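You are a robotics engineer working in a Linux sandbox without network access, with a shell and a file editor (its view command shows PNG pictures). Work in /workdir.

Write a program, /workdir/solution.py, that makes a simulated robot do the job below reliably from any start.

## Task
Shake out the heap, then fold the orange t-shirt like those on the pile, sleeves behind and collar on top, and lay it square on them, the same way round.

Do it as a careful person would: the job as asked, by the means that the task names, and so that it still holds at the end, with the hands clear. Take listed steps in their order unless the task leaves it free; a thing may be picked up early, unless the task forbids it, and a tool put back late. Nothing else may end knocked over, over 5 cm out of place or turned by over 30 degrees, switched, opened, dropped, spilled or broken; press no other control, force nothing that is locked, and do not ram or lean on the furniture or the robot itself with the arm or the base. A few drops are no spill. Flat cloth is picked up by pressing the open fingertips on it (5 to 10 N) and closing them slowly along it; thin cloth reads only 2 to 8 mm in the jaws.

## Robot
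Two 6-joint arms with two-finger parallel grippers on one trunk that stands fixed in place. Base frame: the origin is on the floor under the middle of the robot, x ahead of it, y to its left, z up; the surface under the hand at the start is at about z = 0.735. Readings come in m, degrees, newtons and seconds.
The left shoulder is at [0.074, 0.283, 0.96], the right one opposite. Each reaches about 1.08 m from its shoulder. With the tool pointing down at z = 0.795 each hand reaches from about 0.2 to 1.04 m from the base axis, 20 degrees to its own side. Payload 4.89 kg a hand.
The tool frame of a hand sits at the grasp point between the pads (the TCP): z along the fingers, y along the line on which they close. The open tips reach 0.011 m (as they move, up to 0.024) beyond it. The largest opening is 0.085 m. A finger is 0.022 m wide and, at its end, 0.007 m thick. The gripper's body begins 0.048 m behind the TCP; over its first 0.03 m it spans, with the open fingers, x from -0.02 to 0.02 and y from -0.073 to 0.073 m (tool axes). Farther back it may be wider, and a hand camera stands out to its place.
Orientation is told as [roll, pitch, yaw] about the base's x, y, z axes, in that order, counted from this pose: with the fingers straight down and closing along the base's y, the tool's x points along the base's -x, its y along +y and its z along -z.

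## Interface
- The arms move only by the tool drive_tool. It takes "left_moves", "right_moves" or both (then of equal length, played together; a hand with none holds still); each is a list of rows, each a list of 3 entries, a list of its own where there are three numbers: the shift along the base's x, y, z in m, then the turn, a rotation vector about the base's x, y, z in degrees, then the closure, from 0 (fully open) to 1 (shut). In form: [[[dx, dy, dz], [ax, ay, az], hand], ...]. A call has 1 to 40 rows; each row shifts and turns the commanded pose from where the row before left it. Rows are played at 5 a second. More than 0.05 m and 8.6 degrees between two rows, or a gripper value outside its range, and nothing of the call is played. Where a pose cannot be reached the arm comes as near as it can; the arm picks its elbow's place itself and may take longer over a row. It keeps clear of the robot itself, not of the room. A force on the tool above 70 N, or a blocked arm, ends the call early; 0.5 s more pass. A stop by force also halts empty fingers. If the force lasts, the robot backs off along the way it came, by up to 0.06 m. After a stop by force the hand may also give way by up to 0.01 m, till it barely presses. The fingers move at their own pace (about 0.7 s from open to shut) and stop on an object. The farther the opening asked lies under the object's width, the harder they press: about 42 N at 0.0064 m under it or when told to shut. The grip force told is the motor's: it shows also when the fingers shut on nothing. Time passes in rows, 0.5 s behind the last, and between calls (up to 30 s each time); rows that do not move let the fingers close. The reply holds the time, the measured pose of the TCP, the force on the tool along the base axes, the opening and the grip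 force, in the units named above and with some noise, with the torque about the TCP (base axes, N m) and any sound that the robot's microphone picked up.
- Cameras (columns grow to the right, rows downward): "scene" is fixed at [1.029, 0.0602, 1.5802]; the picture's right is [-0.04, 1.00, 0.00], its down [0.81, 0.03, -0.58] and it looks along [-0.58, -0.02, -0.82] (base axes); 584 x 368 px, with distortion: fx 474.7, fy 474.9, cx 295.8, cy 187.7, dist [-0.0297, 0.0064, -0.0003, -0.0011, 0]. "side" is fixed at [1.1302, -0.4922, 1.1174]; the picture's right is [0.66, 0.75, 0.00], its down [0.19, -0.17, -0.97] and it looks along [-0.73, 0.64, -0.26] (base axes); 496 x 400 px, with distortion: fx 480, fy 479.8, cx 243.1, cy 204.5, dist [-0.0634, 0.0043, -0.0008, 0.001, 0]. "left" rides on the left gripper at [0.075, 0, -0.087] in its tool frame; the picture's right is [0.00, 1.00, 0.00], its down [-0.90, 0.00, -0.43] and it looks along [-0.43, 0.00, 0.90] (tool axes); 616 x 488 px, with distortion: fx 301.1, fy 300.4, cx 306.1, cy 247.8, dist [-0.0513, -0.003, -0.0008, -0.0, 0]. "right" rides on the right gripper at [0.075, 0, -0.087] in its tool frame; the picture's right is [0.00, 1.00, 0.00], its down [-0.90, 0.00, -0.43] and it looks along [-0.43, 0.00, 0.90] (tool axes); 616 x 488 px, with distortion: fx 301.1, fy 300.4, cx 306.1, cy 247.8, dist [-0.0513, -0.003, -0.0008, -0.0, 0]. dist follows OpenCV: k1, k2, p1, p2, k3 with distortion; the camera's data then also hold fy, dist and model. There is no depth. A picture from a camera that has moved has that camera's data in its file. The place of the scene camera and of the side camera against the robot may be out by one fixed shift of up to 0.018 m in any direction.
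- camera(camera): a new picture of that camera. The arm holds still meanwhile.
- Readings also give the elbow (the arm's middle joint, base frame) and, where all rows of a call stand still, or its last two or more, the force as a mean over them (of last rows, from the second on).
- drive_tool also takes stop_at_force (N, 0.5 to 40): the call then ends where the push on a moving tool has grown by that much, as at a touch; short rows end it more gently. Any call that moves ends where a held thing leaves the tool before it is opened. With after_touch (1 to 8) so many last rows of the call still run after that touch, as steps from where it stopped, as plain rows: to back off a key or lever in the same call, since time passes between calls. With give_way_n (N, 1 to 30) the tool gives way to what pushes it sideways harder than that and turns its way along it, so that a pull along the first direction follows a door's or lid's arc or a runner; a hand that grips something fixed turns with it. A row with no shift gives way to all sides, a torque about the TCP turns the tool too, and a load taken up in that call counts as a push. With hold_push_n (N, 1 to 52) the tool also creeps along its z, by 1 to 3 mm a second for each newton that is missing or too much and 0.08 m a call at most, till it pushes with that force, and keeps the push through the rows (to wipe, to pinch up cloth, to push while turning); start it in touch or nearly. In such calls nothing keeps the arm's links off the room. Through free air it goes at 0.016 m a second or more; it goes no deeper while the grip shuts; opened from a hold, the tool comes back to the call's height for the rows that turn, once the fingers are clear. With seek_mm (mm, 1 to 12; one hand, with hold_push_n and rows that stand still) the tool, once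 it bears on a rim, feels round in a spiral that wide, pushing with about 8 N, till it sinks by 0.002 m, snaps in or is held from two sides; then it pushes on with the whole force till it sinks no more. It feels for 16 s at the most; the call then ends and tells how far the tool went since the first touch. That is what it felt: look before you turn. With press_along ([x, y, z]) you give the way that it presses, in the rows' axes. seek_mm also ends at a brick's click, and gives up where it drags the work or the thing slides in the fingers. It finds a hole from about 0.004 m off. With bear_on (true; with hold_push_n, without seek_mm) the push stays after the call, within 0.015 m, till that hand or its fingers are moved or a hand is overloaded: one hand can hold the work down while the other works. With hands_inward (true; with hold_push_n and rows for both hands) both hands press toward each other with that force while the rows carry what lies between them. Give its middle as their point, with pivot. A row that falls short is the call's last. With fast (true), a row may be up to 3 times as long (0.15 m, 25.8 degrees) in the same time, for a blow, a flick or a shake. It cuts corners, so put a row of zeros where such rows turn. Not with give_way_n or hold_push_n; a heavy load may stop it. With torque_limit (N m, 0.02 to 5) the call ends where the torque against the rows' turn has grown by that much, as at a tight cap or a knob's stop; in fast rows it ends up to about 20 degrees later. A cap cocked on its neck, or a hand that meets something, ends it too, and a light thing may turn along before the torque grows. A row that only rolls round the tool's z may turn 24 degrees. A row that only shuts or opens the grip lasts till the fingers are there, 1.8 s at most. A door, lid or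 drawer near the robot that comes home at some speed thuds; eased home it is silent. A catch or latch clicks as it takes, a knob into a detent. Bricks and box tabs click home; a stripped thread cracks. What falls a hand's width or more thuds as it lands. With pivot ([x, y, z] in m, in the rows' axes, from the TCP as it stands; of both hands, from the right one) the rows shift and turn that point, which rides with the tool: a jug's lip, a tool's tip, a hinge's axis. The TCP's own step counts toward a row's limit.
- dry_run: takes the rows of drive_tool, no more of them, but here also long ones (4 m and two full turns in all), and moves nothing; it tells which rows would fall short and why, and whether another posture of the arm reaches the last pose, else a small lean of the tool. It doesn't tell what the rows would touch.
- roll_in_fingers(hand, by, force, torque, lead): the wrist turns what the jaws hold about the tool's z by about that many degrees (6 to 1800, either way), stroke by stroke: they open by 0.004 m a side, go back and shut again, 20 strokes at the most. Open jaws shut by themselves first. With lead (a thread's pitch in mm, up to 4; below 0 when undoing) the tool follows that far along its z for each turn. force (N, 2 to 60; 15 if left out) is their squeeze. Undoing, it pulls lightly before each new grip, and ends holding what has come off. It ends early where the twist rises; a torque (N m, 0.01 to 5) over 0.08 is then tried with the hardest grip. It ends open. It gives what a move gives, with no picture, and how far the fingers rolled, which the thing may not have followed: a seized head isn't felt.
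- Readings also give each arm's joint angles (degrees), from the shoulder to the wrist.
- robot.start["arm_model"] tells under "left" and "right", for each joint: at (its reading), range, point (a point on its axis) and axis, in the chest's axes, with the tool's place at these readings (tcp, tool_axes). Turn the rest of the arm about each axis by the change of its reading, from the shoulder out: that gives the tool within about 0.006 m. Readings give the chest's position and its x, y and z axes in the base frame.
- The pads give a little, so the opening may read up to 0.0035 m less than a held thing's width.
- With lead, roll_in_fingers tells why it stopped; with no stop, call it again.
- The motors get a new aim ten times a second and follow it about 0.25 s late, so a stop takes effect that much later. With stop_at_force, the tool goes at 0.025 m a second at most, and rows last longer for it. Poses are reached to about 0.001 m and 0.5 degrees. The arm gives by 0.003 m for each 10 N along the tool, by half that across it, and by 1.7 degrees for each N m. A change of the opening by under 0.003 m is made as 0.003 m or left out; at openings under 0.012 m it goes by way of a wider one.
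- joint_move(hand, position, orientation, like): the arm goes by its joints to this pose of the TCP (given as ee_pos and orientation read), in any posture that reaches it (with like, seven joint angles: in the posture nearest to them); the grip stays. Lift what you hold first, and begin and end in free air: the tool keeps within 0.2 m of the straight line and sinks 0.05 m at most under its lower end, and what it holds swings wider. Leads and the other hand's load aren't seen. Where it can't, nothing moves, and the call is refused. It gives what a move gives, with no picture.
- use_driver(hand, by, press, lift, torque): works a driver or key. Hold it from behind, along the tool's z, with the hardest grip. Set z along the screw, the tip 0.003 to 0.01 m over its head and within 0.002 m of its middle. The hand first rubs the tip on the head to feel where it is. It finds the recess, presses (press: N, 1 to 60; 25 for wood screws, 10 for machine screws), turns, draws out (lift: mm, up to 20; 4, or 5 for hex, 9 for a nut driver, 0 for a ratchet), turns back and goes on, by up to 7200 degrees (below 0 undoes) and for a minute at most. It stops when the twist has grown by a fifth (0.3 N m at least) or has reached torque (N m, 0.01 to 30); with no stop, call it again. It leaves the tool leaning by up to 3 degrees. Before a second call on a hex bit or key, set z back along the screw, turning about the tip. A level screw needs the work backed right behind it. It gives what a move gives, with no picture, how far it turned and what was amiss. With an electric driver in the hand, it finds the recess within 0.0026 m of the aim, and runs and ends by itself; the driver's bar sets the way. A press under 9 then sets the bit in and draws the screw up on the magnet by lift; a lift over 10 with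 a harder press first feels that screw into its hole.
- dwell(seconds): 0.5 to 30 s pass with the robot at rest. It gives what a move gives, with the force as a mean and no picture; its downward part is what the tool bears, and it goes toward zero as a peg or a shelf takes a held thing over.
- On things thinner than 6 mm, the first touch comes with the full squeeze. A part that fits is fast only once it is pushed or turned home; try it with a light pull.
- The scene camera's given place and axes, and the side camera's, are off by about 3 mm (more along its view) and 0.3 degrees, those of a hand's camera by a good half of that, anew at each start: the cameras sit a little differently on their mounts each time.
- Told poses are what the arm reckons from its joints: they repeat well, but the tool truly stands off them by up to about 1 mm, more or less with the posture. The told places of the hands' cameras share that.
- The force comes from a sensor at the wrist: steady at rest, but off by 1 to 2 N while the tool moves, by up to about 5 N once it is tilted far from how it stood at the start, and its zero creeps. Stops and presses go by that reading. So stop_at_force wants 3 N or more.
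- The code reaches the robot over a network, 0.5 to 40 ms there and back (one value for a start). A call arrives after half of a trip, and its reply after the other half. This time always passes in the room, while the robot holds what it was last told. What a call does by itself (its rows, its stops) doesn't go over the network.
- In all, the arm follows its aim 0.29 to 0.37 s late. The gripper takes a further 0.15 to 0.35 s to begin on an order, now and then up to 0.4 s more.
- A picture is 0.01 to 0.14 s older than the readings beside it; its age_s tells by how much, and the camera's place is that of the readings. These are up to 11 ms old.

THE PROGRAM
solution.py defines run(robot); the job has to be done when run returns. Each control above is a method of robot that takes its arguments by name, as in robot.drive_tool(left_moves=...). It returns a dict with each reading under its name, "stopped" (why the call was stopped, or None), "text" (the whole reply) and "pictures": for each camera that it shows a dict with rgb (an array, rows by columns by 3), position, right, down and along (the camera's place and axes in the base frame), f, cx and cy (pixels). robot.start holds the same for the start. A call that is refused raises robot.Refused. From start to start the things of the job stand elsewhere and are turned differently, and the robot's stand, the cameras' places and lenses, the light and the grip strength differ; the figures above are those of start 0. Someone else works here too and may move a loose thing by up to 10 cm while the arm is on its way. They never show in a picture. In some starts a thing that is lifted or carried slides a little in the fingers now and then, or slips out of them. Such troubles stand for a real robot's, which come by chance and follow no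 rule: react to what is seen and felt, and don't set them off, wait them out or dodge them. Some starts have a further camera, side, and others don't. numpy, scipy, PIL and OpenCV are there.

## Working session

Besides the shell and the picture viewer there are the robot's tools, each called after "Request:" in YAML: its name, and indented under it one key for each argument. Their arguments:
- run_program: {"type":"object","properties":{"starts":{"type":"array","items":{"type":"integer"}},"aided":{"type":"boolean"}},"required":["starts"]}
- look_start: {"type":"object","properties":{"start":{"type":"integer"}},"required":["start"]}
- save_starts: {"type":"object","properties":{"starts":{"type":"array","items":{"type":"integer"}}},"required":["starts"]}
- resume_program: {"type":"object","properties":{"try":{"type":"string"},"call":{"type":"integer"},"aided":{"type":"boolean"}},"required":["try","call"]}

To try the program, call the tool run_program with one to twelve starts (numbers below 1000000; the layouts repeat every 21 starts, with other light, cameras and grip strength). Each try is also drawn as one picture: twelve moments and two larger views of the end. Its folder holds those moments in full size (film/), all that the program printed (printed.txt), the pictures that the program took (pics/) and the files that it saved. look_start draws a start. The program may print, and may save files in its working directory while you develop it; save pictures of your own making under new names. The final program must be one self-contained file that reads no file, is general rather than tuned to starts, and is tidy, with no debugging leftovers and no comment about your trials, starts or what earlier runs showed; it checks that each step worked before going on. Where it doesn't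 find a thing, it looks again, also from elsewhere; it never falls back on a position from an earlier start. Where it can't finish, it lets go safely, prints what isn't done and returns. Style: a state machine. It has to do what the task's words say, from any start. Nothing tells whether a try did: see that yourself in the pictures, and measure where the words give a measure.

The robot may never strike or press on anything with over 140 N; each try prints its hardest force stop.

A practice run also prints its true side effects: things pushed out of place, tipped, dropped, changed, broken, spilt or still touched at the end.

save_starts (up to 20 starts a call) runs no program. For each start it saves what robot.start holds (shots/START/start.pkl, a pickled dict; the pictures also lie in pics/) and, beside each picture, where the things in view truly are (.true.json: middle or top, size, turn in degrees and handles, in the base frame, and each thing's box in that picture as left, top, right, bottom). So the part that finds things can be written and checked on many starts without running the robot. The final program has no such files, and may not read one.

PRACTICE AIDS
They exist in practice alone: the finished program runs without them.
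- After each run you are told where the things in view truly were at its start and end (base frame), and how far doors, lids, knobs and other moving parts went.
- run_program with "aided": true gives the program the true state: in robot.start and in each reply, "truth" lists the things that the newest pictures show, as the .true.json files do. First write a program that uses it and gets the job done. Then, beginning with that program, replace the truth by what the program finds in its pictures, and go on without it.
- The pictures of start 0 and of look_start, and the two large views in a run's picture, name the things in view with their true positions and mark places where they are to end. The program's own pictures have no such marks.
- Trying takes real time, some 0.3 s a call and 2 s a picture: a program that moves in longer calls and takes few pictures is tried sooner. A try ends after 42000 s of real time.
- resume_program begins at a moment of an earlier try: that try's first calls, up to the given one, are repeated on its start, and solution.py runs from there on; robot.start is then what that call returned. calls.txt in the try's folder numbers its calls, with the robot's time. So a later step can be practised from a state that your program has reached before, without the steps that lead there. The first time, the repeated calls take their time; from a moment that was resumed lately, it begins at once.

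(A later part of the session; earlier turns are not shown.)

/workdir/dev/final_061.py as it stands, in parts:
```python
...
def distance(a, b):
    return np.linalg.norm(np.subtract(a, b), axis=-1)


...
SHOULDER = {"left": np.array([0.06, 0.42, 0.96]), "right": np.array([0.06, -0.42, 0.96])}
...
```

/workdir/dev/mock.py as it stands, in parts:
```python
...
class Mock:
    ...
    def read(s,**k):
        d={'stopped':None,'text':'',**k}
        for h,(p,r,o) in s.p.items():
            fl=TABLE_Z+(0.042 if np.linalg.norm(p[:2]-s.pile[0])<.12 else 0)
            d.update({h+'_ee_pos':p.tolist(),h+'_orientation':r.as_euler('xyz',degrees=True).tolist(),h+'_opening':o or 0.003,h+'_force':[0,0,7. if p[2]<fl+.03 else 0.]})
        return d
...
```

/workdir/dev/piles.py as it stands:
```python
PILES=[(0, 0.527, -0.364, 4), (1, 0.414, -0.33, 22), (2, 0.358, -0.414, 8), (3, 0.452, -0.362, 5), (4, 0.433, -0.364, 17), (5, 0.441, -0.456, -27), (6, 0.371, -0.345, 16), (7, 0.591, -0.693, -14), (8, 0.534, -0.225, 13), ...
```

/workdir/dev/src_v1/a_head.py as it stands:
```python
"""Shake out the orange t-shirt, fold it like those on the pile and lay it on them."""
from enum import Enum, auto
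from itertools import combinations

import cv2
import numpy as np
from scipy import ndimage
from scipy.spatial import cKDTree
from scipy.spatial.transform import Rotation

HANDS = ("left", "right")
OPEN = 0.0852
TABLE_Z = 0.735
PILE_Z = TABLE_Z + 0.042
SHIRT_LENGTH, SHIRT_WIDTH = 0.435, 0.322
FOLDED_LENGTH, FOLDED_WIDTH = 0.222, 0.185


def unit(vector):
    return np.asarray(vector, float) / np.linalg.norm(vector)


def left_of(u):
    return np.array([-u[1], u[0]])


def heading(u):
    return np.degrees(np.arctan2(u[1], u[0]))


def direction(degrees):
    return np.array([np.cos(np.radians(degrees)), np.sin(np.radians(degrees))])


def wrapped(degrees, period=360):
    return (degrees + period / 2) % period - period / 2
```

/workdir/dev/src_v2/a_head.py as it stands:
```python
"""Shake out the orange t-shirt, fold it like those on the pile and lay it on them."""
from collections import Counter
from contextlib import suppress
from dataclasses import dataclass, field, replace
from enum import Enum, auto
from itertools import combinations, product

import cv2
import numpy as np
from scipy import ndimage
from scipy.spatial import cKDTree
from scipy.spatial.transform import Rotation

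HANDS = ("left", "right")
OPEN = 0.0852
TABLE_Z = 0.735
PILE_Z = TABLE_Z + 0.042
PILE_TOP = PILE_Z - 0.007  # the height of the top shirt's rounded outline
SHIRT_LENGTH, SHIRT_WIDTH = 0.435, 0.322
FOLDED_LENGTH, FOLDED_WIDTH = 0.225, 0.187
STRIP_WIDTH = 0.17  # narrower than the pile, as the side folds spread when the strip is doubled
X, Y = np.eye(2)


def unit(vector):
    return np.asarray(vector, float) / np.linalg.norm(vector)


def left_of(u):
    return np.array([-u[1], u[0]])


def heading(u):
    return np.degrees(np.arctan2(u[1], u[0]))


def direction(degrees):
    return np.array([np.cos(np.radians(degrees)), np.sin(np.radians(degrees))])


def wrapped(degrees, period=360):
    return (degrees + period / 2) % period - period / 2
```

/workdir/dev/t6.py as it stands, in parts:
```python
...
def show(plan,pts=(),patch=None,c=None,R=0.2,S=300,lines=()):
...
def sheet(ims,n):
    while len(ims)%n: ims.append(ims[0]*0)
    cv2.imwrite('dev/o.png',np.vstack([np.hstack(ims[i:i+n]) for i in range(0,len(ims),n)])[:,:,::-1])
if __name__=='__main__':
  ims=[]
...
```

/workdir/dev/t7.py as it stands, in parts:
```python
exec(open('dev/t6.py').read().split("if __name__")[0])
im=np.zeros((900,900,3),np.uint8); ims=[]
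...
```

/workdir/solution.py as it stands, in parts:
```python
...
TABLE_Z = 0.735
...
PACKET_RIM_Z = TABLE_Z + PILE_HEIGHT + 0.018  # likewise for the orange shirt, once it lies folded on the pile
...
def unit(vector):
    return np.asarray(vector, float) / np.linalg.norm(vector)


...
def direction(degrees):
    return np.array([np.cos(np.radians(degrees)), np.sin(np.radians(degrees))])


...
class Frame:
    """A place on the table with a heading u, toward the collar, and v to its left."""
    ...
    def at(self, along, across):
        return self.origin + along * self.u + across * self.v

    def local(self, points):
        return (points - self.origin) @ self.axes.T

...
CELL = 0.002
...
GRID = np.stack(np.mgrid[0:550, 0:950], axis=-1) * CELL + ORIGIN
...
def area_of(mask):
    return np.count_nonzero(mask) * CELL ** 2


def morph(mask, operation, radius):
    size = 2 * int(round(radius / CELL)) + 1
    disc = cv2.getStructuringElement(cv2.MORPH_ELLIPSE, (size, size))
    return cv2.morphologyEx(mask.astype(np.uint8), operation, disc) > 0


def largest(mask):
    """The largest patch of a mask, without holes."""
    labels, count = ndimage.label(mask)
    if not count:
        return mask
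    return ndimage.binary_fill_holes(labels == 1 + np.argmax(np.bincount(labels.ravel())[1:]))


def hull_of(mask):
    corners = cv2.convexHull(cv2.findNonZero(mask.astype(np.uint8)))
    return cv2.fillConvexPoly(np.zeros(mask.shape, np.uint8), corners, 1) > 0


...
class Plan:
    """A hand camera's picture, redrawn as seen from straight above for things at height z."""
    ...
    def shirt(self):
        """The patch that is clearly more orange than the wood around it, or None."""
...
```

```bash
cd /workdir && cp dev/final_061.py solution.py; cat > dev/t62.py <<'E'
exec(open('dev/t6.py').read().split("if __name__")[0])
import json
D={14707:(.588,-.691,-106,.58,-.687,.68,-.72),14714:(.411,-.433,-122,.405,-.437,.501,-.502),14702:(.358,-.414,-82,.353,-.412,.464,-.399),
14705:(.441,-.456,-117,.436,-.457,.537,-.506),14708:(.534,-.225,-77,.526,-.225,.632,-.175),14710:(.616,-.439,-84,.608,-.436,.718,-.417),
14711:(.409,-.495,-66,.404,-.502,.498,-.452),14712:(.439,-.522,-65,.432,-.53,.535,-.484),14713:(.418,-.387,-66,.412,-.397,.513,-.349),
14717:(.346,-.361,-94,.341,-.363,.452,-.361),14718:(.488,-.445,-81,.48,-.446,.587,-.427),14719:(.451,-.432,-83,.452,-.43,.564,-.411),
12603:(.452,-.362,-85,.44,-.368,.554,-.35),12605:(.441,-.456,-117,.437,-.454,.534,-.496),12607:(.591,-.693,-104,.577,-.698,.679,-.743),
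12608:(.534,-.224,-77,.53,-.232,.639,-.217),12609:(.527,-.263,-101,.513,-.265,.623,-.295),12610:(.616,-.439,-84,.609,-.44,.716,-.442),
12611:(.409,-.495,-66,.405,-.503,.502,-.467),12612:(.439,-.522,-65,.43,-.523,.537,-.477),12613:(.418,-.387,-66,.411,-.396,.505,-.331),
12614:(.411,-.433,-122,.401,-.44,.498,-.494),12616:(.383,-.368,-57,.376,-.368,.467,-.308),12620:(.515,-.377,-89,.505,-.378,.62,-.385)}
def endpic(k):
    im=cv2.imread(glob.glob(f'runs/0[46][91]_start{k}/film.png')[0])[600:1000,707:1212][:,:,::-1].astype(np.float32)
    r,g,b=im[...,0],im[...,1],im[...,2]
    m=((b>g+45)&(r>g+45))|((g>b+70)&(g>0.88*r)&(b<110))
    im=cv2.inpaint(im.astype(np.uint8),cv2.dilate(m.astype(np.uint8),np.ones((3,3))),2,cv2.INPAINT_TELEA)
    im=cv2.resize(im,(616,488),interpolation=cv2.INTER_CUBIC); R=np.diag([-1,1,-1.])
    return dict(rgb=im,position=np.array([.52,-.38,TABLE_Z+.32+.024])+R@[.075,0,-.087],right=R@[0,1,0],down=R@unit([-.9,0,-.43]),along=R@unit([-.43,0,.9]),f=301.,cx=307.,cy=244.,dist=[-.05,0,0,0,0])
def notch(s,F):
    gap=hull_of(s.mask)&~s.mask; q=F.local(GRID); mid=F.local(s.centre)
    gap=largest(morph(gap&(q[...,0]>0.06)&(np.abs(q[...,1]-mid[1])<0.075),cv2.MORPH_OPEN,CELL))
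    return (GRID[gap].mean(0) if gap.any() else None),area_of(gap)
if __name__=='__main__':
    ims=[];E=[]
    for k,(x,y,a,mx,my,cx,cy) in D.items():
        F=Frame((x,y),direction(a+90)); pl=Plan(endpic(k),PACKET_RIM_Z); s=pl.shirt()
        if not s: print(k,'none'); continue
        c,A=notch(s,F); t=F.local(np.array([cx,cy]))[1]
        n=F.local(c)[1] if c is not None else np.nan; E.append(n-t)
        print(k,s.whole,'true',round(t*1000),'notch',np.round(n*1000),'area',round(A*1e6))
        im=show(pl,[(np.array([cx,cy]),(0,255,0))]+([(c,(0,255,255))] if c is not None else []),s,c=F.at(0.04,0),R=0.125,S=270); cv2.putText(im,str(k),(4,16),0,0.5,(255,255,255),1); ims.append(im)
    print(np.nanmean(E),np.nanstd(E)); sheet(ims,6)
E
python3 dev/t62.py
```

```text
14707 False true -3 notch -19.0 area 296
14714 False true -11 notch -0.0 area 688
14702 False true 0 notch -1.0 area 1048
14705 False true -1 notch 6.0 area 1080
14708 True true 27 notch 17.0 area 1040
14710 False true 11 notch 19.0 area 780
14711 False true 3 notch 4.0 area 1164
14712 False true -6 notch -7.0 area 1132
14713 False true -4 notch -7.0 area 992
14717 False true 7 notch 7.0 area 1044
14718 True true 2 notch 9.0 area 1544
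14719 False true 7 notch 10.0 area 1004
12603 False true 3 notch 1.0 area 1240
12605 False true 7 notch 10.0 area 1044
12607 False true -27 notch 5.0 area 144
12608 True true -17 notch -24.0 area 1524
12609 True true -13 notch -18.0 area 1092
12610 False true -13 notch -20.0 area 1460
12611 False true -12 notch -9.0 area 1096
12612 False true -1 notch 7.0 area 900
12613 False true 16 notch 8.0 area 896
12614 False true -6 notch -1.0 area 964
12616 False true 5 notch -0.0 area 1140
12620 True true -10 notch -12.0 area 1184
0.000795627071260086 0.009174606436773276
```

View /workdir/dev/o.png

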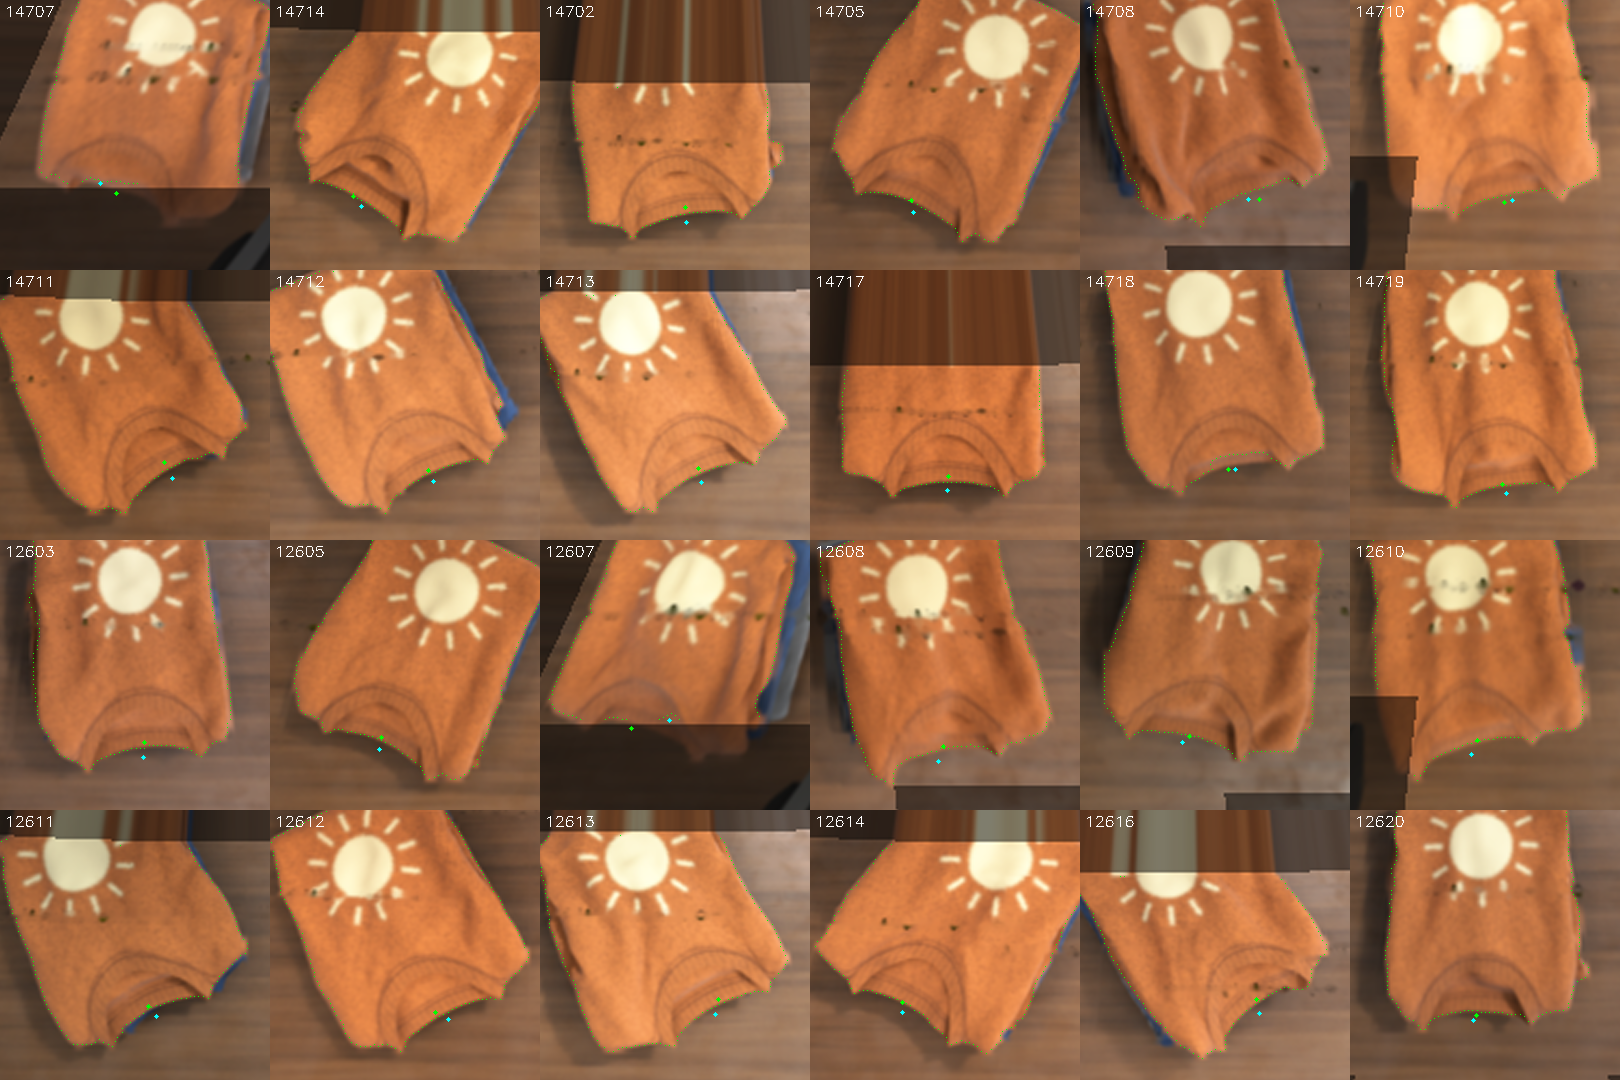

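```bash
cd /workdir && head -18 runs/063_start14708/printed.txt | cut -c1-260; python3 - <<'E'
exec(open('dev/final_061.py').read())
for h,p in (('left',(0.753,0.175)),('right',(0.753,0.175)),('left',(0.753,0.175+.05)),('right',(0.753,0.175+.05))): print(h,distance(p,SHOULDER[h][:2]))
E
```

```text
(35, 'left') [('left', array([0.753, 0.175]), array([ 0.,  0., -1.])), ('right', array([0.358, 0.199]), array([ 0.,  0., -1.]))]
   (0, 0) direct every row is in reach
   (0, 0) detour every row is in reach
   (0, 0.004) direct every row is in reach
   (0, 0.004) detour every row is in reach
   (0, 0.01) direct every row is in reach
   (0, 0.01) detour every row is in reach
   (-0.004, 0) direct every row is in reach
   (-0.004, 0) detour every row is in reach
   (-0.01, 0) direct every row is in reach
   (-0.01, 0) detour every row is in reach
   (0.006, 0) direct left hand would fall short: row 1 (row 1: the arm would meet the other arm; short by 0.004 m and 0.0 degrees; another posture of the arm reaches the last pose)
   (0.006, 0) detour every row is in reach
   (0, 0.025) direct every row is in reach
   (0, 0.025) detour every row is in reach
(35, 'right') [('right', array([0.753, 0.175]), array([ 0., -2., -1.])), ('left', array([0.358, 0.199]), array([ 0.,  0., -1.]))]
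   (0, 0) direct every row is in reach
   (0, 0) detour every row is in reach
left 0.7350333325775098
right 0.913386008213395
left 0.7199124946825136
right 0.9467174868988109
```

```bash
cd /workdir; ls; ls dev src; cmp solution.py dev/final_061.py && echo same; wc -l solution.py src/*
```

```text
__pycache__
dev
pics
runs
shots
solution.py
src
start0
dev:
all.py
base.py
cal.py
crop.py
e1.py
e2.py
e3.py
e4.py
e5.py
e6.py
e7.py
e8.py
e9.py
edges.py
fin.py
final.sh
final_034.py
final_045.py
final_046.py
final_049.py
final_061.py
geo.py
hang.py
hook.py
last.sh
lays.py
lg.sh
meas.py
mk.sh
mock.py
mock2.py
mont.py
nd.sh
nd2.sh
nv.py
o.png
o1.png
o2.png
ov.py
p2.py
p3.py
piles.py
pk.py
pp.sh
probe.py
prof.py
rs.sh
s1.py
seq.py
sheet.py
sheet_left.png
sheet_right.png
sheet_scene.png
sheet_side.png
sides.py
sl.py
src_v1
src_v2
src_v3
src_v4
src_v5
src_v6
src_v7
src_v8
src_v9
st.py
sum.py
t1.py
t10.py
t11.py
t2.py
t20.py
t21.py
t22.pkl
t22.py
t23.py
t24.py
t25.py
t26.py
t27.py
t3.py
t30.py
t31.py
t4.py
t40.py
t41.py
t42.py
t43.pkl
t43.py
t44.py
t45.py
t5.py
t50.py
t51.py
t52.py
t6.py
t60.py
t61.py
t62.py
t7.py
t8.py
t9.py
tab.py
truth_piles.json
v1.py
v2.py
v3.py
walls.json
x0.py
x1.py
x2.py
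x3.py
x4.py
x5.py
x6.py
x7.py
x8.py
xr.py
xs.py

src:
a_head.py
b_see.py
c_move.py
d_job.py
same
  1215 solution.py
    77 src/a_head.py
   283 src/b_see.py
   219 src/c_move.py
   636 src/d_job.py
  2430 total
```

```bash
cd /workdir; cat dev/final.sh; cat dev/t62.py; cat dev/mock.py
```

```text
#!/bin/bash
cd /workdir; cat src/a_head.py src/b_see.py src/c_move.py src/d_job.py > solution.py; python3 -m py_compile solution.py; date
exec(open('dev/t6.py').read().split("if __name__")[0])
import json
D={14707:(.588,-.691,-106,.58,-.687,.68,-.72),14714:(.411,-.433,-122,.405,-.437,.501,-.502),14702:(.358,-.414,-82,.353,-.412,.464,-.399),
14705:(.441,-.456,-117,.436,-.457,.537,-.506),14708:(.534,-.225,-77,.526,-.225,.632,-.175),14710:(.616,-.439,-84,.608,-.436,.718,-.417),
14711:(.409,-.495,-66,.404,-.502,.498,-.452),14712:(.439,-.522,-65,.432,-.53,.535,-.484),14713:(.418,-.387,-66,.412,-.397,.513,-.349),
14717:(.346,-.361,-94,.341,-.363,.452,-.361),14718:(.488,-.445,-81,.48,-.446,.587,-.427),14719:(.451,-.432,-83,.452,-.43,.564,-.411),
12603:(.452,-.362,-85,.44,-.368,.554,-.35),12605:(.441,-.456,-117,.437,-.454,.534,-.496),12607:(.591,-.693,-104,.577,-.698,.679,-.743),
12608:(.534,-.224,-77,.53,-.232,.639,-.217),12609:(.527,-.263,-101,.513,-.265,.623,-.295),12610:(.616,-.439,-84,.609,-.44,.716,-.442),
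12611:(.409,-.495,-66,.405,-.503,.502,-.467),12612:(.439,-.522,-65,.43,-.523,.537,-.477),12613:(.418,-.387,-66,.411,-.396,.505,-.331),
12614:(.411,-.433,-122,.401,-.44,.498,-.494),12616:(.383,-.368,-57,.376,-.368,.467,-.308),12620:(.515,-.377,-89,.505,-.378,.62,-.385)}
def endpic(k):
    im=cv2.imread(glob.glob(f'runs/0[46][91]_start{k}/film.png')[0])[600:1000,707:1212][:,:,::-1].astype(np.float32)
    r,g,b=im[...,0],im[...,1],im[...,2]
    m=((b>g+45)&(r>g+45))|((g>b+70)&(g>0.88*r)&(b<110))
    im=cv2.inpaint(im.astype(np.uint8),cv2.dilate(m.astype(np.uint8),np.ones((3,3))),2,cv2.INPAINT_TELEA)
    im=cv2.resize(im,(616,488),interpolation=cv2.INTER_CUBIC); R=np.diag([-1,1,-1.])
    return dict(rgb=im,position=np.array([.52,-.38,TABLE_Z+.32+.024])+R@[.075,0,-.087],right=R@[0,1,0],down=R@unit([-.9,0,-.43]),along=R@unit([-.43,0,.9]),f=301.,cx=307.,cy=244.,dist=[-.05,0,0,0,0])
def notch(s,F):
    gap=hull_of(s.mask)&~s.mask; q=F.local(GRID); mid=F.local(s.centre)
    gap=largest(morph(gap&(q[...,0]>0.06)&(np.abs(q[...,1]-mid[1])<0.075),cv2.MORPH_OPEN,CELL))
    return (GRID[gap].mean(0) if gap.any() else None),area_of(gap)
if __name__=='__main__':
    ims=[];E=[]
    for k,(x,y,a,mx,my,cx,cy) in D.items():
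        F=Frame((x,y),direction(a+90)); pl=Plan(endpic(k),PACKET_RIM_Z); s=pl.shirt()
        if not s: print(k,'none'); continue
        c,A=notch(s,F); t=F.local(np.array([cx,cy]))[1]
        n=F.local(c)[1] if c is not None else np.nan; E.append(n-t)
        print(k,s.whole,'true',round(t*1000),'notch',np.round(n*1000),'area',round(A*1e6))
        im=show(pl,[(np.array([cx,cy]),(0,255,0))]+([(c,(0,255,255))] if c is not None else []),s,c=F.at(0.04,0),R=0.125,S=270); cv2.putText(im,str(k),(4,16),0,0.5,(255,255,255),1); ims.append(im)
    print(np.nanmean(E),np.nanstd(E)); sheet(ims,6)
import sys,json,glob,os,traceback
src=''.join(open(f'src/{n}.py').read() for n in ('a_head','b_see','c_move','d_job'))
V='-v' in sys.argv
def note(*a):
    if V: print('   ',*[round(float(x),4) if isinstance(x,(float,np.floating)) else x for x in a])
exec(compile(src,'solution.py','exec')); np.set_printoptions(precision=3,suppress=True)
PILE_Z=TABLE_Z+PILE_HEIGHT; PILE_TOP=PILE_RIM_Z
exec(open('dev/piles.py').read())
EDGES={0:(.28,-.71),1:(.23,-.71),2:(.19,-.714),3:(.29,-.66),4:(.24,-.756),5:(.19,-.714),6:(.19,-.706),7:(.385,-.958),8:(.29,-.61),9:(.285,-.66)}
def poly(shape,o,u): return o+shape[:,:2]@np.vstack([u,left_of(u)])
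class Mock:
    class Refused(Exception): pass
    def __init__(s,k):
        _,x,y,a=PILES[k]; s.pile=[np.array([x,y]),direction(a)]; s.near,s.wall=EDGES.get(k,(max(.19,x-.24),y-.27))
        T=[]
        for f in glob.glob(f'shots/{k}/pics/*.true.json'):
            t=json.load(open(f)); T+= t if isinstance(t,list) else t['things']
        o=[x for x in T if 'orange' in x['name']][0]; a,b=[np.array(c[:2]) for c in o['own_corners'][2:]]
        s.heap(a,b)
        s.p={'left':[np.array([.69,.35,1.03]),Rotation.identity(),OPEN],'right':[np.array([.55,-.28,1.08]),Rotation.identity(),OPEN]}
        s.start=s.read(); s.t=0; s.z=TABLE_Z; s.calls=0
    def heap(s,a,b):
        m=(a+b)/2; v=left_of(unit(b-a)); s.shirt=np.array([a,m+.085*v+.3*(a-m),m+.085*v+.3*(b-m),b,m-.085*v+.3*(b-m),m-.085*v+.3*(a-m)]); s.sun=None
    def read(s,**k):
        d={'stopped':None,'text':'',**k}
        for h,(p,r,o) in s.p.items():
            fl=TABLE_Z+(0.042 if np.linalg.norm(p[:2]-s.pile[0])<.12 else 0)
            d.update({h+'_ee_pos':p.tolist(),h+'_orientation':r.as_euler('xyz',degrees=True).tolist(),h+'_opening':o or 0.003,h+'_force':[0,0,7. if p[2]<fl+.03 else 0.]})
        return d
    def dry_run(s,**k):
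        for m in k.values():
            assert len(m)<=40
            if sum(np.linalg.norm(r[0]) for r in m)>4 or sum(np.linalg.norm(r[1]) for r in m)>720: raise s.Refused('dry too long')
        return {'text':'ok'}
    def drive_tool(s,fast=False,stop_at_force=None,**k):
        n={len(m) for m in k.values()}; assert len(n)==1 and 1<=max(n)<=40; s.t+=max(n)*.2+.5; s.calls+=1
        for i in range(max(n)):
            for h,m in k.items():
                d,a,c=m[i]; f=3 if fast else 1; assert np.linalg.norm(d)<=.05*f and np.linalg.norm(a)<=8.6*f and 0<=c<=1; json.dumps(m)
                p=s.p[h[:-6]]; p[0]=p[0]+d; p[1]=Rotation.from_rotvec(a,degrees=True)*p[1]; p[2]=(1-c)*OPEN
                assert p[0][2]>TABLE_Z+.015
            if stop_at_force and s.p['left'][0][1]-s.p['right'][0][1]>.49: return s.read(stopped='force')
        return s.read()
    def camera(s,camera):
        p,r,_=s.p[camera]; R=r.as_matrix()@np.diag([-1,1,-1]); c=dict(position=p+R@[.075,0,-.087],right=R@[0,1,0],down=R@unit([-.9,0,-.43]),along=R@unit([-.43,0,.9]),f=301.,cx=306.,cy=247.)
        im=np.full((488,616,3),150,np.uint8)
        def fill(P,z,col):
            P=np.vstack([np.linspace(a,b,12) for a,b in zip(P,np.roll(P,-1,0))]) if len(P)<20 else P
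            d=np.c_[P,np.full(len(P),z)]-c['position']; w=np.maximum(d@c['along'],.01)
            cv2.fillPoly(im,[np.round(16*np.c_[d@c['right']/w*301+306,d@c['down']/w*301+247]).astype(np.int32)],col,cv2.LINE_AA,4)
        fill(np.array([[s.near,s.wall],[s.near+.8,s.wall],[s.near+.8,s.wall+1.2],[s.near,s.wall+1.2]]),TABLE_Z,(135,100,75))
        fill(poly(PILE,*s.pile),PILE_TOP,(70,100,160))
        if s.shirt is not None: fill(s.shirt,s.z+.004,(205,120,62))
        if s.sun is not None: fill(s.sun+.031*direction(np.arange(0,360,15)).T,s.z+.004,(230,220,170))
        return s.read(pictures={camera:{**c,'rgb':im}})
def test(k):
    m=Mock(k); job=Job(m); seq=[]
    def wrap(name,after):
        f=getattr(job,name)
        def g(*a):
            seq.append(name); r=f(*a); after(r,*a); return r
        setattr(job,name,g)
    def lie(shape,dy=0):
        o=np.array([job.hem_x+.44,job.lane_y+dy]); m.shirt=poly(shape,o,X); m.sun=o-.165*X
    def shaken(r):
        if r is State.INSPECT: x=max(job.hem_x,.38)+.05; m.shirt=np.array([(x,-.16),(x+.2,-.16),(x+.26,-.23),(x+.26,.23),(x+.2,.16),(x,.16)])+[0,job.lane_y]
    def pulled(r): t=job.arms.tip('right')[:2]; a=job.corners_to_shake_by()[1]; m.heap(a,t)
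    def stacked(r):
        if r is State.FETCH_PILE: return
        m.z=PILE_Z+.014; m.shirt=poly(PILE*1.03,*m.pile); m.sun=m.pile[0]-.05*m.pile[1]
    def slid(r,goal):
        m.pile=[goal.origin,goal.u]
        if m.z>PILE_Z: stacked(None)
    wrap('shake_out',shaken); wrap('pull_nearer',pulled); wrap('spread',lambda r:lie(FLAT)); wrap('fold_right',lambda r:lie(HALF_FOLDED,-.04)); wrap('fold_left',lambda r:lie(STRIP,-.02)); wrap('stack',stacked); wrap('slide_pile',slid)
    job.run(); print(k,round(m.t),m.calls,' '.join(seq))
for k in [int(a) for a in sys.argv[1:] if a!='-v'] or range(20):
    try: test(k)
    except Exception: print(k,traceback.format_exc()[-700:])
```

```bash
cd /workdir; cat src/a_head.py src/b_see.py
```

```text
"""Shake out the orange t-shirt, fold it like those on the pile and lay it on them.

A state machine. After each step a hand camera looks at the shirt, and its outline tells what it needs next:
shaking out, spreading, folding either side behind, or doubling onto the pile. The folded shirt is measured
against the pile and squared up; if it is still not neat, it is taken back and folded again.
"""
from collections import Counter
from contextlib import suppress
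from dataclasses import dataclass, field, replace
from enum import Enum, auto
from itertools import combinations, product

import cv2
import numpy as np
from scipy import ndimage
from scipy.interpolate import CubicHermiteSpline
from scipy.optimize import minimize
from scipy.spatial import cKDTree
from scipy.spatial.transform import Rotation

HANDS = ("left", "right")
OPEN = 0.0852
TABLE_Z = 0.735
PILE_HEIGHT = 0.042
PILE_RIM_Z = TABLE_Z + PILE_HEIGHT - 0.007    # where the top shirt's rounded outline lies
PACKET_RIM_Z = TABLE_Z + PILE_HEIGHT + 0.018  # likewise for the orange shirt, once it lies folded on the pile
SHIRT_RIM_Z = TABLE_Z + 0.004                 # and while it lies on the table
SHIRT_LENGTH, SHIRT_WIDTH = 0.435, 0.322
PRINT_PLACE = -0.168                          # the middle of the print on the chest, from the neck points
FOLDED_SIZE = np.array([0.229, 0.189])
STRIP_WIDTH = 0.164                           # less than the pile's, as the side folds spread when it is doubled
X, Y = np.eye(2)


def unit(vector):
    return np.asarray(vector, float) / np.linalg.norm(vector)


def distance(a, b):
    return np.linalg.norm(np.subtract(a, b), axis=-1)


def left_of(u):
    return np.array([-u[1], u[0]])


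def heading(u):
    return np.degrees(np.arctan2(u[1], u[0]))


def direction(degrees):
    return np.array([np.cos(np.radians(degrees)), np.sin(np.radians(degrees))])


def wrapped(degrees, period=360):
    return (degrees + period / 2) % period - period / 2


class Frame:
    """A place on the table with a heading u, toward the collar, and v to its left."""

    def __init__(self, origin, u):
        self.origin, self.u = np.array(origin, float), unit(u)

    @property
    def v(self):
        return left_of(self.u)

    @property
    def axes(self):
        return np.vstack([self.u, self.v])

    def at(self, along, across):
        return self.origin + along * self.u + across * self.v

    def local(self, points):
        return (points - self.origin) @ self.axes.T

# ---------------------------------------------------------------- seeing

CELL = 0.002
ORIGIN = np.array([0.1, -1.1])
GRID = np.stack(np.mgrid[0:550, 0:950], axis=-1) * CELL + ORIGIN


def cells(points):
    """Row and column indices of table points in a plan view."""
    index = np.round((np.asarray(points) - ORIGIN) / CELL).astype(int)
    return (np.clip(index[..., 0], 0, GRID.shape[0] - 1),
            np.clip(index[..., 1], 0, GRID.shape[1] - 1))


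def area_of(mask):
    return np.count_nonzero(mask) * CELL ** 2


def morph(mask, operation, radius):
    size = 2 * int(round(radius / CELL)) + 1
    disc = cv2.getStructuringElement(cv2.MORPH_ELLIPSE, (size, size))
    return cv2.morphologyEx(mask.astype(np.uint8), operation, disc) > 0


def largest(mask):
    """The largest patch of a mask, without holes."""
    labels, count = ndimage.label(mask)
    if not count:
        return mask
    return ndimage.binary_fill_holes(labels == 1 + np.argmax(np.bincount(labels.ravel())[1:]))


def hull_of(mask):
    corners = cv2.convexHull(cv2.findNonZero(mask.astype(np.uint8)))
    return cv2.fillConvexPoly(np.zeros(mask.shape, np.uint8), corners, 1) > 0


def normals_of(line, span=1):
    """Unit normals along a line of points, to the right of its course."""
    course = np.roll(line, -span, axis=0) - np.roll(line, span, axis=0)
    return course[:, ::-1] * [1, -1] / (np.linalg.norm(course, axis=1, keepdims=True) + 1e-9)


class Plan:
    """A hand camera's picture, redrawn as seen from straight above for things at height z."""

    def __init__(self, picture, z, opening=OPEN):
        ray = np.dstack([GRID, np.full(GRID.shape[:2], z)]) - picture["position"]
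        depth = np.maximum(ray @ picture["along"], 1e-3)
        x = np.clip(ray @ picture["right"] / depth, -1.5, 1.5)
        y = np.clip(ray @ picture["down"] / depth, -1.5, 1.5)
        k1, k2, p1, p2, k3 = picture.get("dist", np.zeros(5))
        r2 = x * x + y * y
        radial = 1 + r2 * (k1 + r2 * (k2 + r2 * k3))
        column = x * radial + 2 * p1 * x * y + p2 * (r2 + 2 * x * x)
        row = y * radial + p1 * (r2 + 2 * y * y) + 2 * p2 * x * y
        column = (column * picture["f"] + picture["cx"]).astype(np.float32)
        row = (row * picture.get("fy", picture["f"]) + picture["cy"]).astype(np.float32)
        rgb = cv2.GaussianBlur(np.asarray(picture["rgb"], np.float32), (0, 0), 0.8)
        self.rgb = cv2.remap(rgb, column, row, cv2.INTER_LINEAR, borderMode=cv2.BORDER_REPLICATE)
        finger_row = 0.11 if opening > 0.08 else 0.05
        behind_fingers = (y > 0.6) | ((y > finger_row) & (np.abs(x) > 8 * opening / 2 - 0.07))
        self.seen = ((column > 1) & (column < rgb.shape[1] - 2) & (row > 1) & (row < rgb.shape[0] - 2)
                     & (r2 < 2.2) & ~behind_fingers)
        log = np.log(self.rgb + 4)
        self.warmth = log[..., 0] - log[..., 2]
        self.orange = self.warmth + 0.4 * log[..., 0]
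        self.warm = self.seen & (self.warmth > 0.15) & (log[..., 1] - log[..., 2] > 0.06)

    def table_edge(self, axis, band, span, covered):
        """Where the wood ends along an axis, going from span[0] to span[1] at the farthest."""
        along = np.arange(span[0], span[1], CELL * np.sign(span[1] - span[0]))
        points = np.stack(np.meshgrid(along, np.arange(*band, CELL), indexing="ij"), axis=-1)
        index = cells(points[..., ::-1] if axis else points)
        ignored = ~self.seen[index] | covered[index] | (self.warmth[index] < -0.2)
        profile = np.ma.median(np.ma.masked_where(ignored, self.warmth[index]), axis=1)
        drop = np.ma.filled(profile[:-8] - profile[8:], 0)
        steep = np.flatnonzero(drop > max(0.12, 0.6 * drop.max()))
        return along[steep[0] + 6] if len(steep) else span[1]

    def shirt(self):
        """The patch that is clearly more orange than the wood around it, or None."""
        if self.warm.sum() < 5000:
            return None
        smooth = np.where(self.warm, cv2.GaussianBlur(self.orange, (0, 0), 3), 0)
        mask = largest(smooth > np.sort(smooth[self.warm])[-1500] - 0.12)
        for _ in range(4):
            wood = (self.warm & ~morph(mask, cv2.MORPH_DILATE, 0.012)).astype(np.float32)
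            if not wood.any() or not 0.002 < area_of(mask) < 0.2:
                return None
            share = cv2.blur(wood, (101, 101))
            ground = np.where(share > 0.02, cv2.blur(self.orange * wood, (101, 101)) / (share + 1e-6),
                              np.median(self.orange[wood > 0]))
            printed = hull_of(mask) & (self.rgb[..., 1] > 1.45 * np.median(self.rgb[..., 1][mask]))
            cloth = self.seen & (printed | (self.orange > (ground + np.median(self.orange[mask])) / 2))
            labels = ndimage.label(morph(morph(cloth, cv2.MORPH_OPEN, CELL), cv2.MORPH_CLOSE, 0.006))[0]
            mask = largest(np.isin(labels, labels[mask]) & (labels > 0))
        if not 0.01 < area_of(mask) < 0.2:
            return None
        contrast = np.median(self.orange[mask]) - np.percentile(self.orange[wood > 0], 80)
        return Patch(mask, self) if contrast > 0.2 else None

    def blue(self):
        """The largest patch that is as blue as the pile's top shirt; it may be empty."""
        blue = self.seen & (self.warmth < -0.25)
        if area_of(blue) > 0.008:
            blue = self.seen & (self.warmth < 0.45 * np.median(self.warmth[blue]))
        return largest(morph(blue, cv2.MORPH_OPEN, CELL))

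    def pile(self):
        """The blue top of the pile, or None."""
        top = self.blue()
        return Patch(top, self) if area_of(top) > 0.008 else None

    def confirms(self, patch, spot):
        """Whether the shirt's outline around a spot is still about where an earlier view had it."""
        inside, outside = (cells(patch.outline + offset * patch.normals) for offset in (-0.012, 0.02))
        usable = ((distance(patch.outline, spot) < 0.12) & self.seen[inside] & self.seen[outside]
                  & patch.mask[inside] & ~patch.mask[outside])
        step = (self.orange[inside] - self.orange[outside])[usable]
        return len(step) < 10 or np.mean(step > 0.15) > 0.55


class Patch:
    """A thing's area in a plan view."""

    def __init__(self, mask, plan):
        self.mask, self.plan = mask, plan
        self.points = GRID[mask]
        self.centre = self.points.mean(axis=0)
        self.area = area_of(mask)
        contours = cv2.findContours(mask.astype(np.uint8), cv2.RETR_EXTERNAL, cv2.CHAIN_APPROX_NONE)[0]
        line = max(contours, key=len)[:, 0, ::-1] * CELL + ORIGIN
        normals = normals_of(line, 3)
        normals *= np.sign(np.sum(normals * (line - self.centre)))
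        true_edge = morph(plan.seen, cv2.MORPH_ERODE, 0.004)[cells(line)]
        self.whole = true_edge.mean() > 0.995
        self.outline, self.normals = (line + normals * CELL / 2)[true_edge], normals[true_edge]

    def inward(self, point, radius=0.025):
        """The direction from a point of the outline into the cloth."""
        near = self.points[distance(self.points, point) < radius]
        return unit(near.mean(axis=0) - point)

    def rim(self, start, way):
        """Where the patch ends, going from a point within it."""
        offset = self.points - start
        ahead = np.sort(offset[np.abs(offset @ left_of(way)) < 0.008] @ way)
        return start + way * (ahead[-4] + CELL / 2 if len(ahead) > 4 else 0)

    def shape(self, frame):
        """The outline's points and normals in a frame."""
        return np.hstack([frame.local(self.outline), self.normals @ frame.axes.T])

    def corners(self):
        hull = cv2.convexHull(self.outline.astype(np.float32))
        return cv2.approxPolyDP(hull, 0.006, True)[:, 0].astype(float)

    def print_spot(self):
        """The middle of the pale print on the shirt's front, or None if it does not show."""
        plan, inner = self.plan, morph(self.mask, cv2.MORPH_ERODE, 0.008)
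        pale = inner & (plan.warmth < 0.5 * np.median(plan.warmth[inner])) & (
            plan.rgb[..., 1] > 1.2 * np.median(plan.rgb[..., 1][inner]))
        return GRID[largest(pale)].mean(axis=0) if area_of(pale) > 0.0015 else None


def outline(left, right=None):
    """Points and outward normals all round a shape, from the corners of its left and mirrored right half."""
    corners = np.vstack([left, np.array(right or left)[-2::-1] * [1, -1]])
    run = np.r_[0, np.cumsum(np.linalg.norm(np.diff(corners, axis=0), axis=1))]
    steps = np.arange(0, run[-1], 0.004)
    line = np.column_stack([np.interp(steps, run, corners[:, k]) for k in (0, 1)])
    return np.hstack([line, normals_of(line)])


def without_sleeves(shape):
    return shape[(np.abs(shape[:, 1]) < 0.12) | (shape[:, 0] < -0.2)]


# Shapes as (toward the collar, to the left): the shirt from between its neck points, the pile from its middle.
COLLAR = [(-0.015, 0), (-0.011, 0.035), (0, 0.052)]
OPEN_SIDE = COLLAR + [(-0.045, 0.135), (-0.177, 0.16), (-SHIRT_LENGTH, SHIRT_WIDTH / 2), (-SHIRT_LENGTH, 0)]
FOLDED_SIDE = COLLAR + [(-0.017, STRIP_WIDTH / 2), (-SHIRT_LENGTH, STRIP_WIDTH / 2), (-SHIRT_LENGTH, 0)]
FLAT, HALF_FOLDED = without_sleeves(outline(OPEN_SIDE)), without_sleeves(outline(OPEN_SIDE, FOLDED_SIDE))
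STRIP = outline(FOLDED_SIDE)
HEM = FLAT[FLAT[:, 0] < 0.13 - SHIRT_LENGTH]
PILE = outline([(0.096, 0), (0.099, 0.025), (0.107, 0.049), (0.095, 0.066), (0.086, 0.09), (0, 0.088),
                (-0.101, 0.082), (-0.107, 0.06), (-0.11, 0)])


class Fit(Frame):
    """A shape laid on a patch's outline; error is their mean distance, capped point by point."""

    def __init__(self, patch, shape, origin, u, weight=1.0):
        super().__init__(origin, u)
        self.patch, self.shape = patch, shape
        tree = cKDTree(np.hstack([patch.outline, 0.01 * patch.normals]))
        for slack in np.geomspace(0.03, 0.004, 14):
            points, normals = self.origin + shape[:, :2] @ self.axes, shape[:, 2:] @ self.axes
            gap = patch.outline[tree.query(np.hstack([points, 0.01 * normals]))[1]] - points
            apart = np.linalg.norm(gap, axis=1)
            seen = patch.plan.seen[cells(points)]
            trust = weight * seen / (1 + (apart / slack) ** 2)
            pivot = np.average(points, axis=0, weights=trust + 1e-9)
            arm = points - pivot
            lever = np.column_stack([normals, arm[:, 0] * normals[:, 1] - arm[:, 1] * normals[:, 0]])
            step = np.linalg.solve((lever.T * trust) @ lever + np.diag([0.5, 0.5, 0.01]),
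                                   (lever.T * trust) @ np.sum(gap * normals, axis=1))
            turn = Rotation.from_rotvec([0, 0, step[2]]).as_matrix()[:2, :2]
            self.origin, self.u = pivot + step[:2] + turn @ (self.origin - pivot), turn @ self.u
        self.error = np.where(seen, np.minimum(apart, 0.03), 0.005).mean()

    def near(self, along, across):
        """A point of the shape, placed by the stretch of outline around it."""
        weight = np.exp(-np.sum((self.shape[:, :2] - [along, across]) ** 2, axis=1) / (2 * 0.07 ** 2))
        return Fit(self.patch, self.shape, self.origin, self.u, weight).at(along, across)


def best(fits):
    return min(fits, key=lambda fit: fit.error, default=None)


def fit_whole(patch, shape, print_spot=None):
    """A shape laid on a patch, whichever way that is turned; a shirt's print has to lie on its chest."""
    middle = shape[:, :2].mean(axis=0)
    ways = (direction(angle) for angle in range(0, 360, 30))
    fits = [Fit(patch, shape, patch.centre - middle[0] * u - middle[1] * left_of(u), u) for u in ways]
    if print_spot is not None:
        for fit in fits:
            fit.error += max(np.linalg.norm(fit.at(PRINT_PLACE, 0) - print_spot) - 0.015, 0)
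    return best(fits)


def fit_hidden_pile(plans, thought):
    """The pile's frame, from views in which cloth may hide its collar end.

    It lies no farther from where it was thought to be than the blue and the bare table in the views demand.
    """
    masks = [plan.blue() for plan in plans]
    clear = (thought.local(GRID)[..., 0] < 0.02) & (distance(GRID, thought.origin) < 0.25)
    blue = np.vstack([GRID[mask] for mask in masks])
    bare = np.vstack([GRID[plan.seen & clear & ~mask] for plan, mask in zip(plans, masks)])

    def changed(change):
        return Frame(thought.origin + change[:2], direction(heading(thought.u) + 500 * change[2]))

    def mismatch(change):
        blue_out, bare_out = (np.max(np.abs(changed(change).local(points)) - PILE[:, :2].max(axis=0), axis=1)
                              for points in (blue, bare))
        return (np.maximum(blue_out - 0.004, 0).sum() + np.maximum(-bare_out - 0.004, 0).sum()
                + 40 * np.linalg.norm(change))

    first_steps = {"initial_simplex": 0.02 * np.eye(4, 3, -1)}
    return changed(minimize(mismatch, np.zeros(3), method="Nelder-Mead", options=first_steps).x)


def fit_hem(patch):
    """The hem with the lower part of both side seams, or None."""
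    fits = []
    for a, b in combinations(patch.corners(), 2):
        if abs(distance(a, b) - SHIRT_WIDTH) < 0.06:
            u = left_of(unit(a - b))
            u = u * np.sign(u @ (patch.centre - a) + 1e-9)
            fits.append(Fit(patch, HEM, (a + b) / 2 + SHIRT_LENGTH * u, u))
    fit = best(fits)
    return fit if fit and fit.error < 0.0055 and patch.area > 0.075 else None


def faults(packet, pile):
    """How far the folded shirt is from lying neatly on the pile, each fault as a share of what is allowed."""
    shape, print_spot = packet.shape(pile), packet.print_spot()
    low, high = np.percentile(shape[:, :2], [0.5, 99.5], axis=0)
    low_off, high_off = low - PILE[:, :2].min(axis=0), high - PILE[:, :2].max(axis=0)
    sides = [(shape[:, :2] @ out)[shape[:, 2:] @ out > 0.7] for out in (-X, Y, -Y)]
    lines = np.minimum([np.median(side) for side in sides], FOLDED_SIZE[[0, 1, 1]] / 2)
    beside = ndimage.distance_transform_edt(~packet.mask) * CELL
    return {"its size and edges": np.abs([low_off, high_off, high_off - low_off]).max() / 0.025,
            "the pile showing": beside[packet.plan.blue() & (beside < 0.05)].max(initial=0) / 0.02,
            "cloth sticking out": max([np.percentile(side, 98) for side in sides] - lines) / 0.015,
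            "its squareness": (1 - packet.area / np.prod(high - low)) / 0.195,
            "its front being off the middle":
                np.inf if print_spot is None else abs((print_spot - packet.centre) @ pile.v) / 0.018}
```

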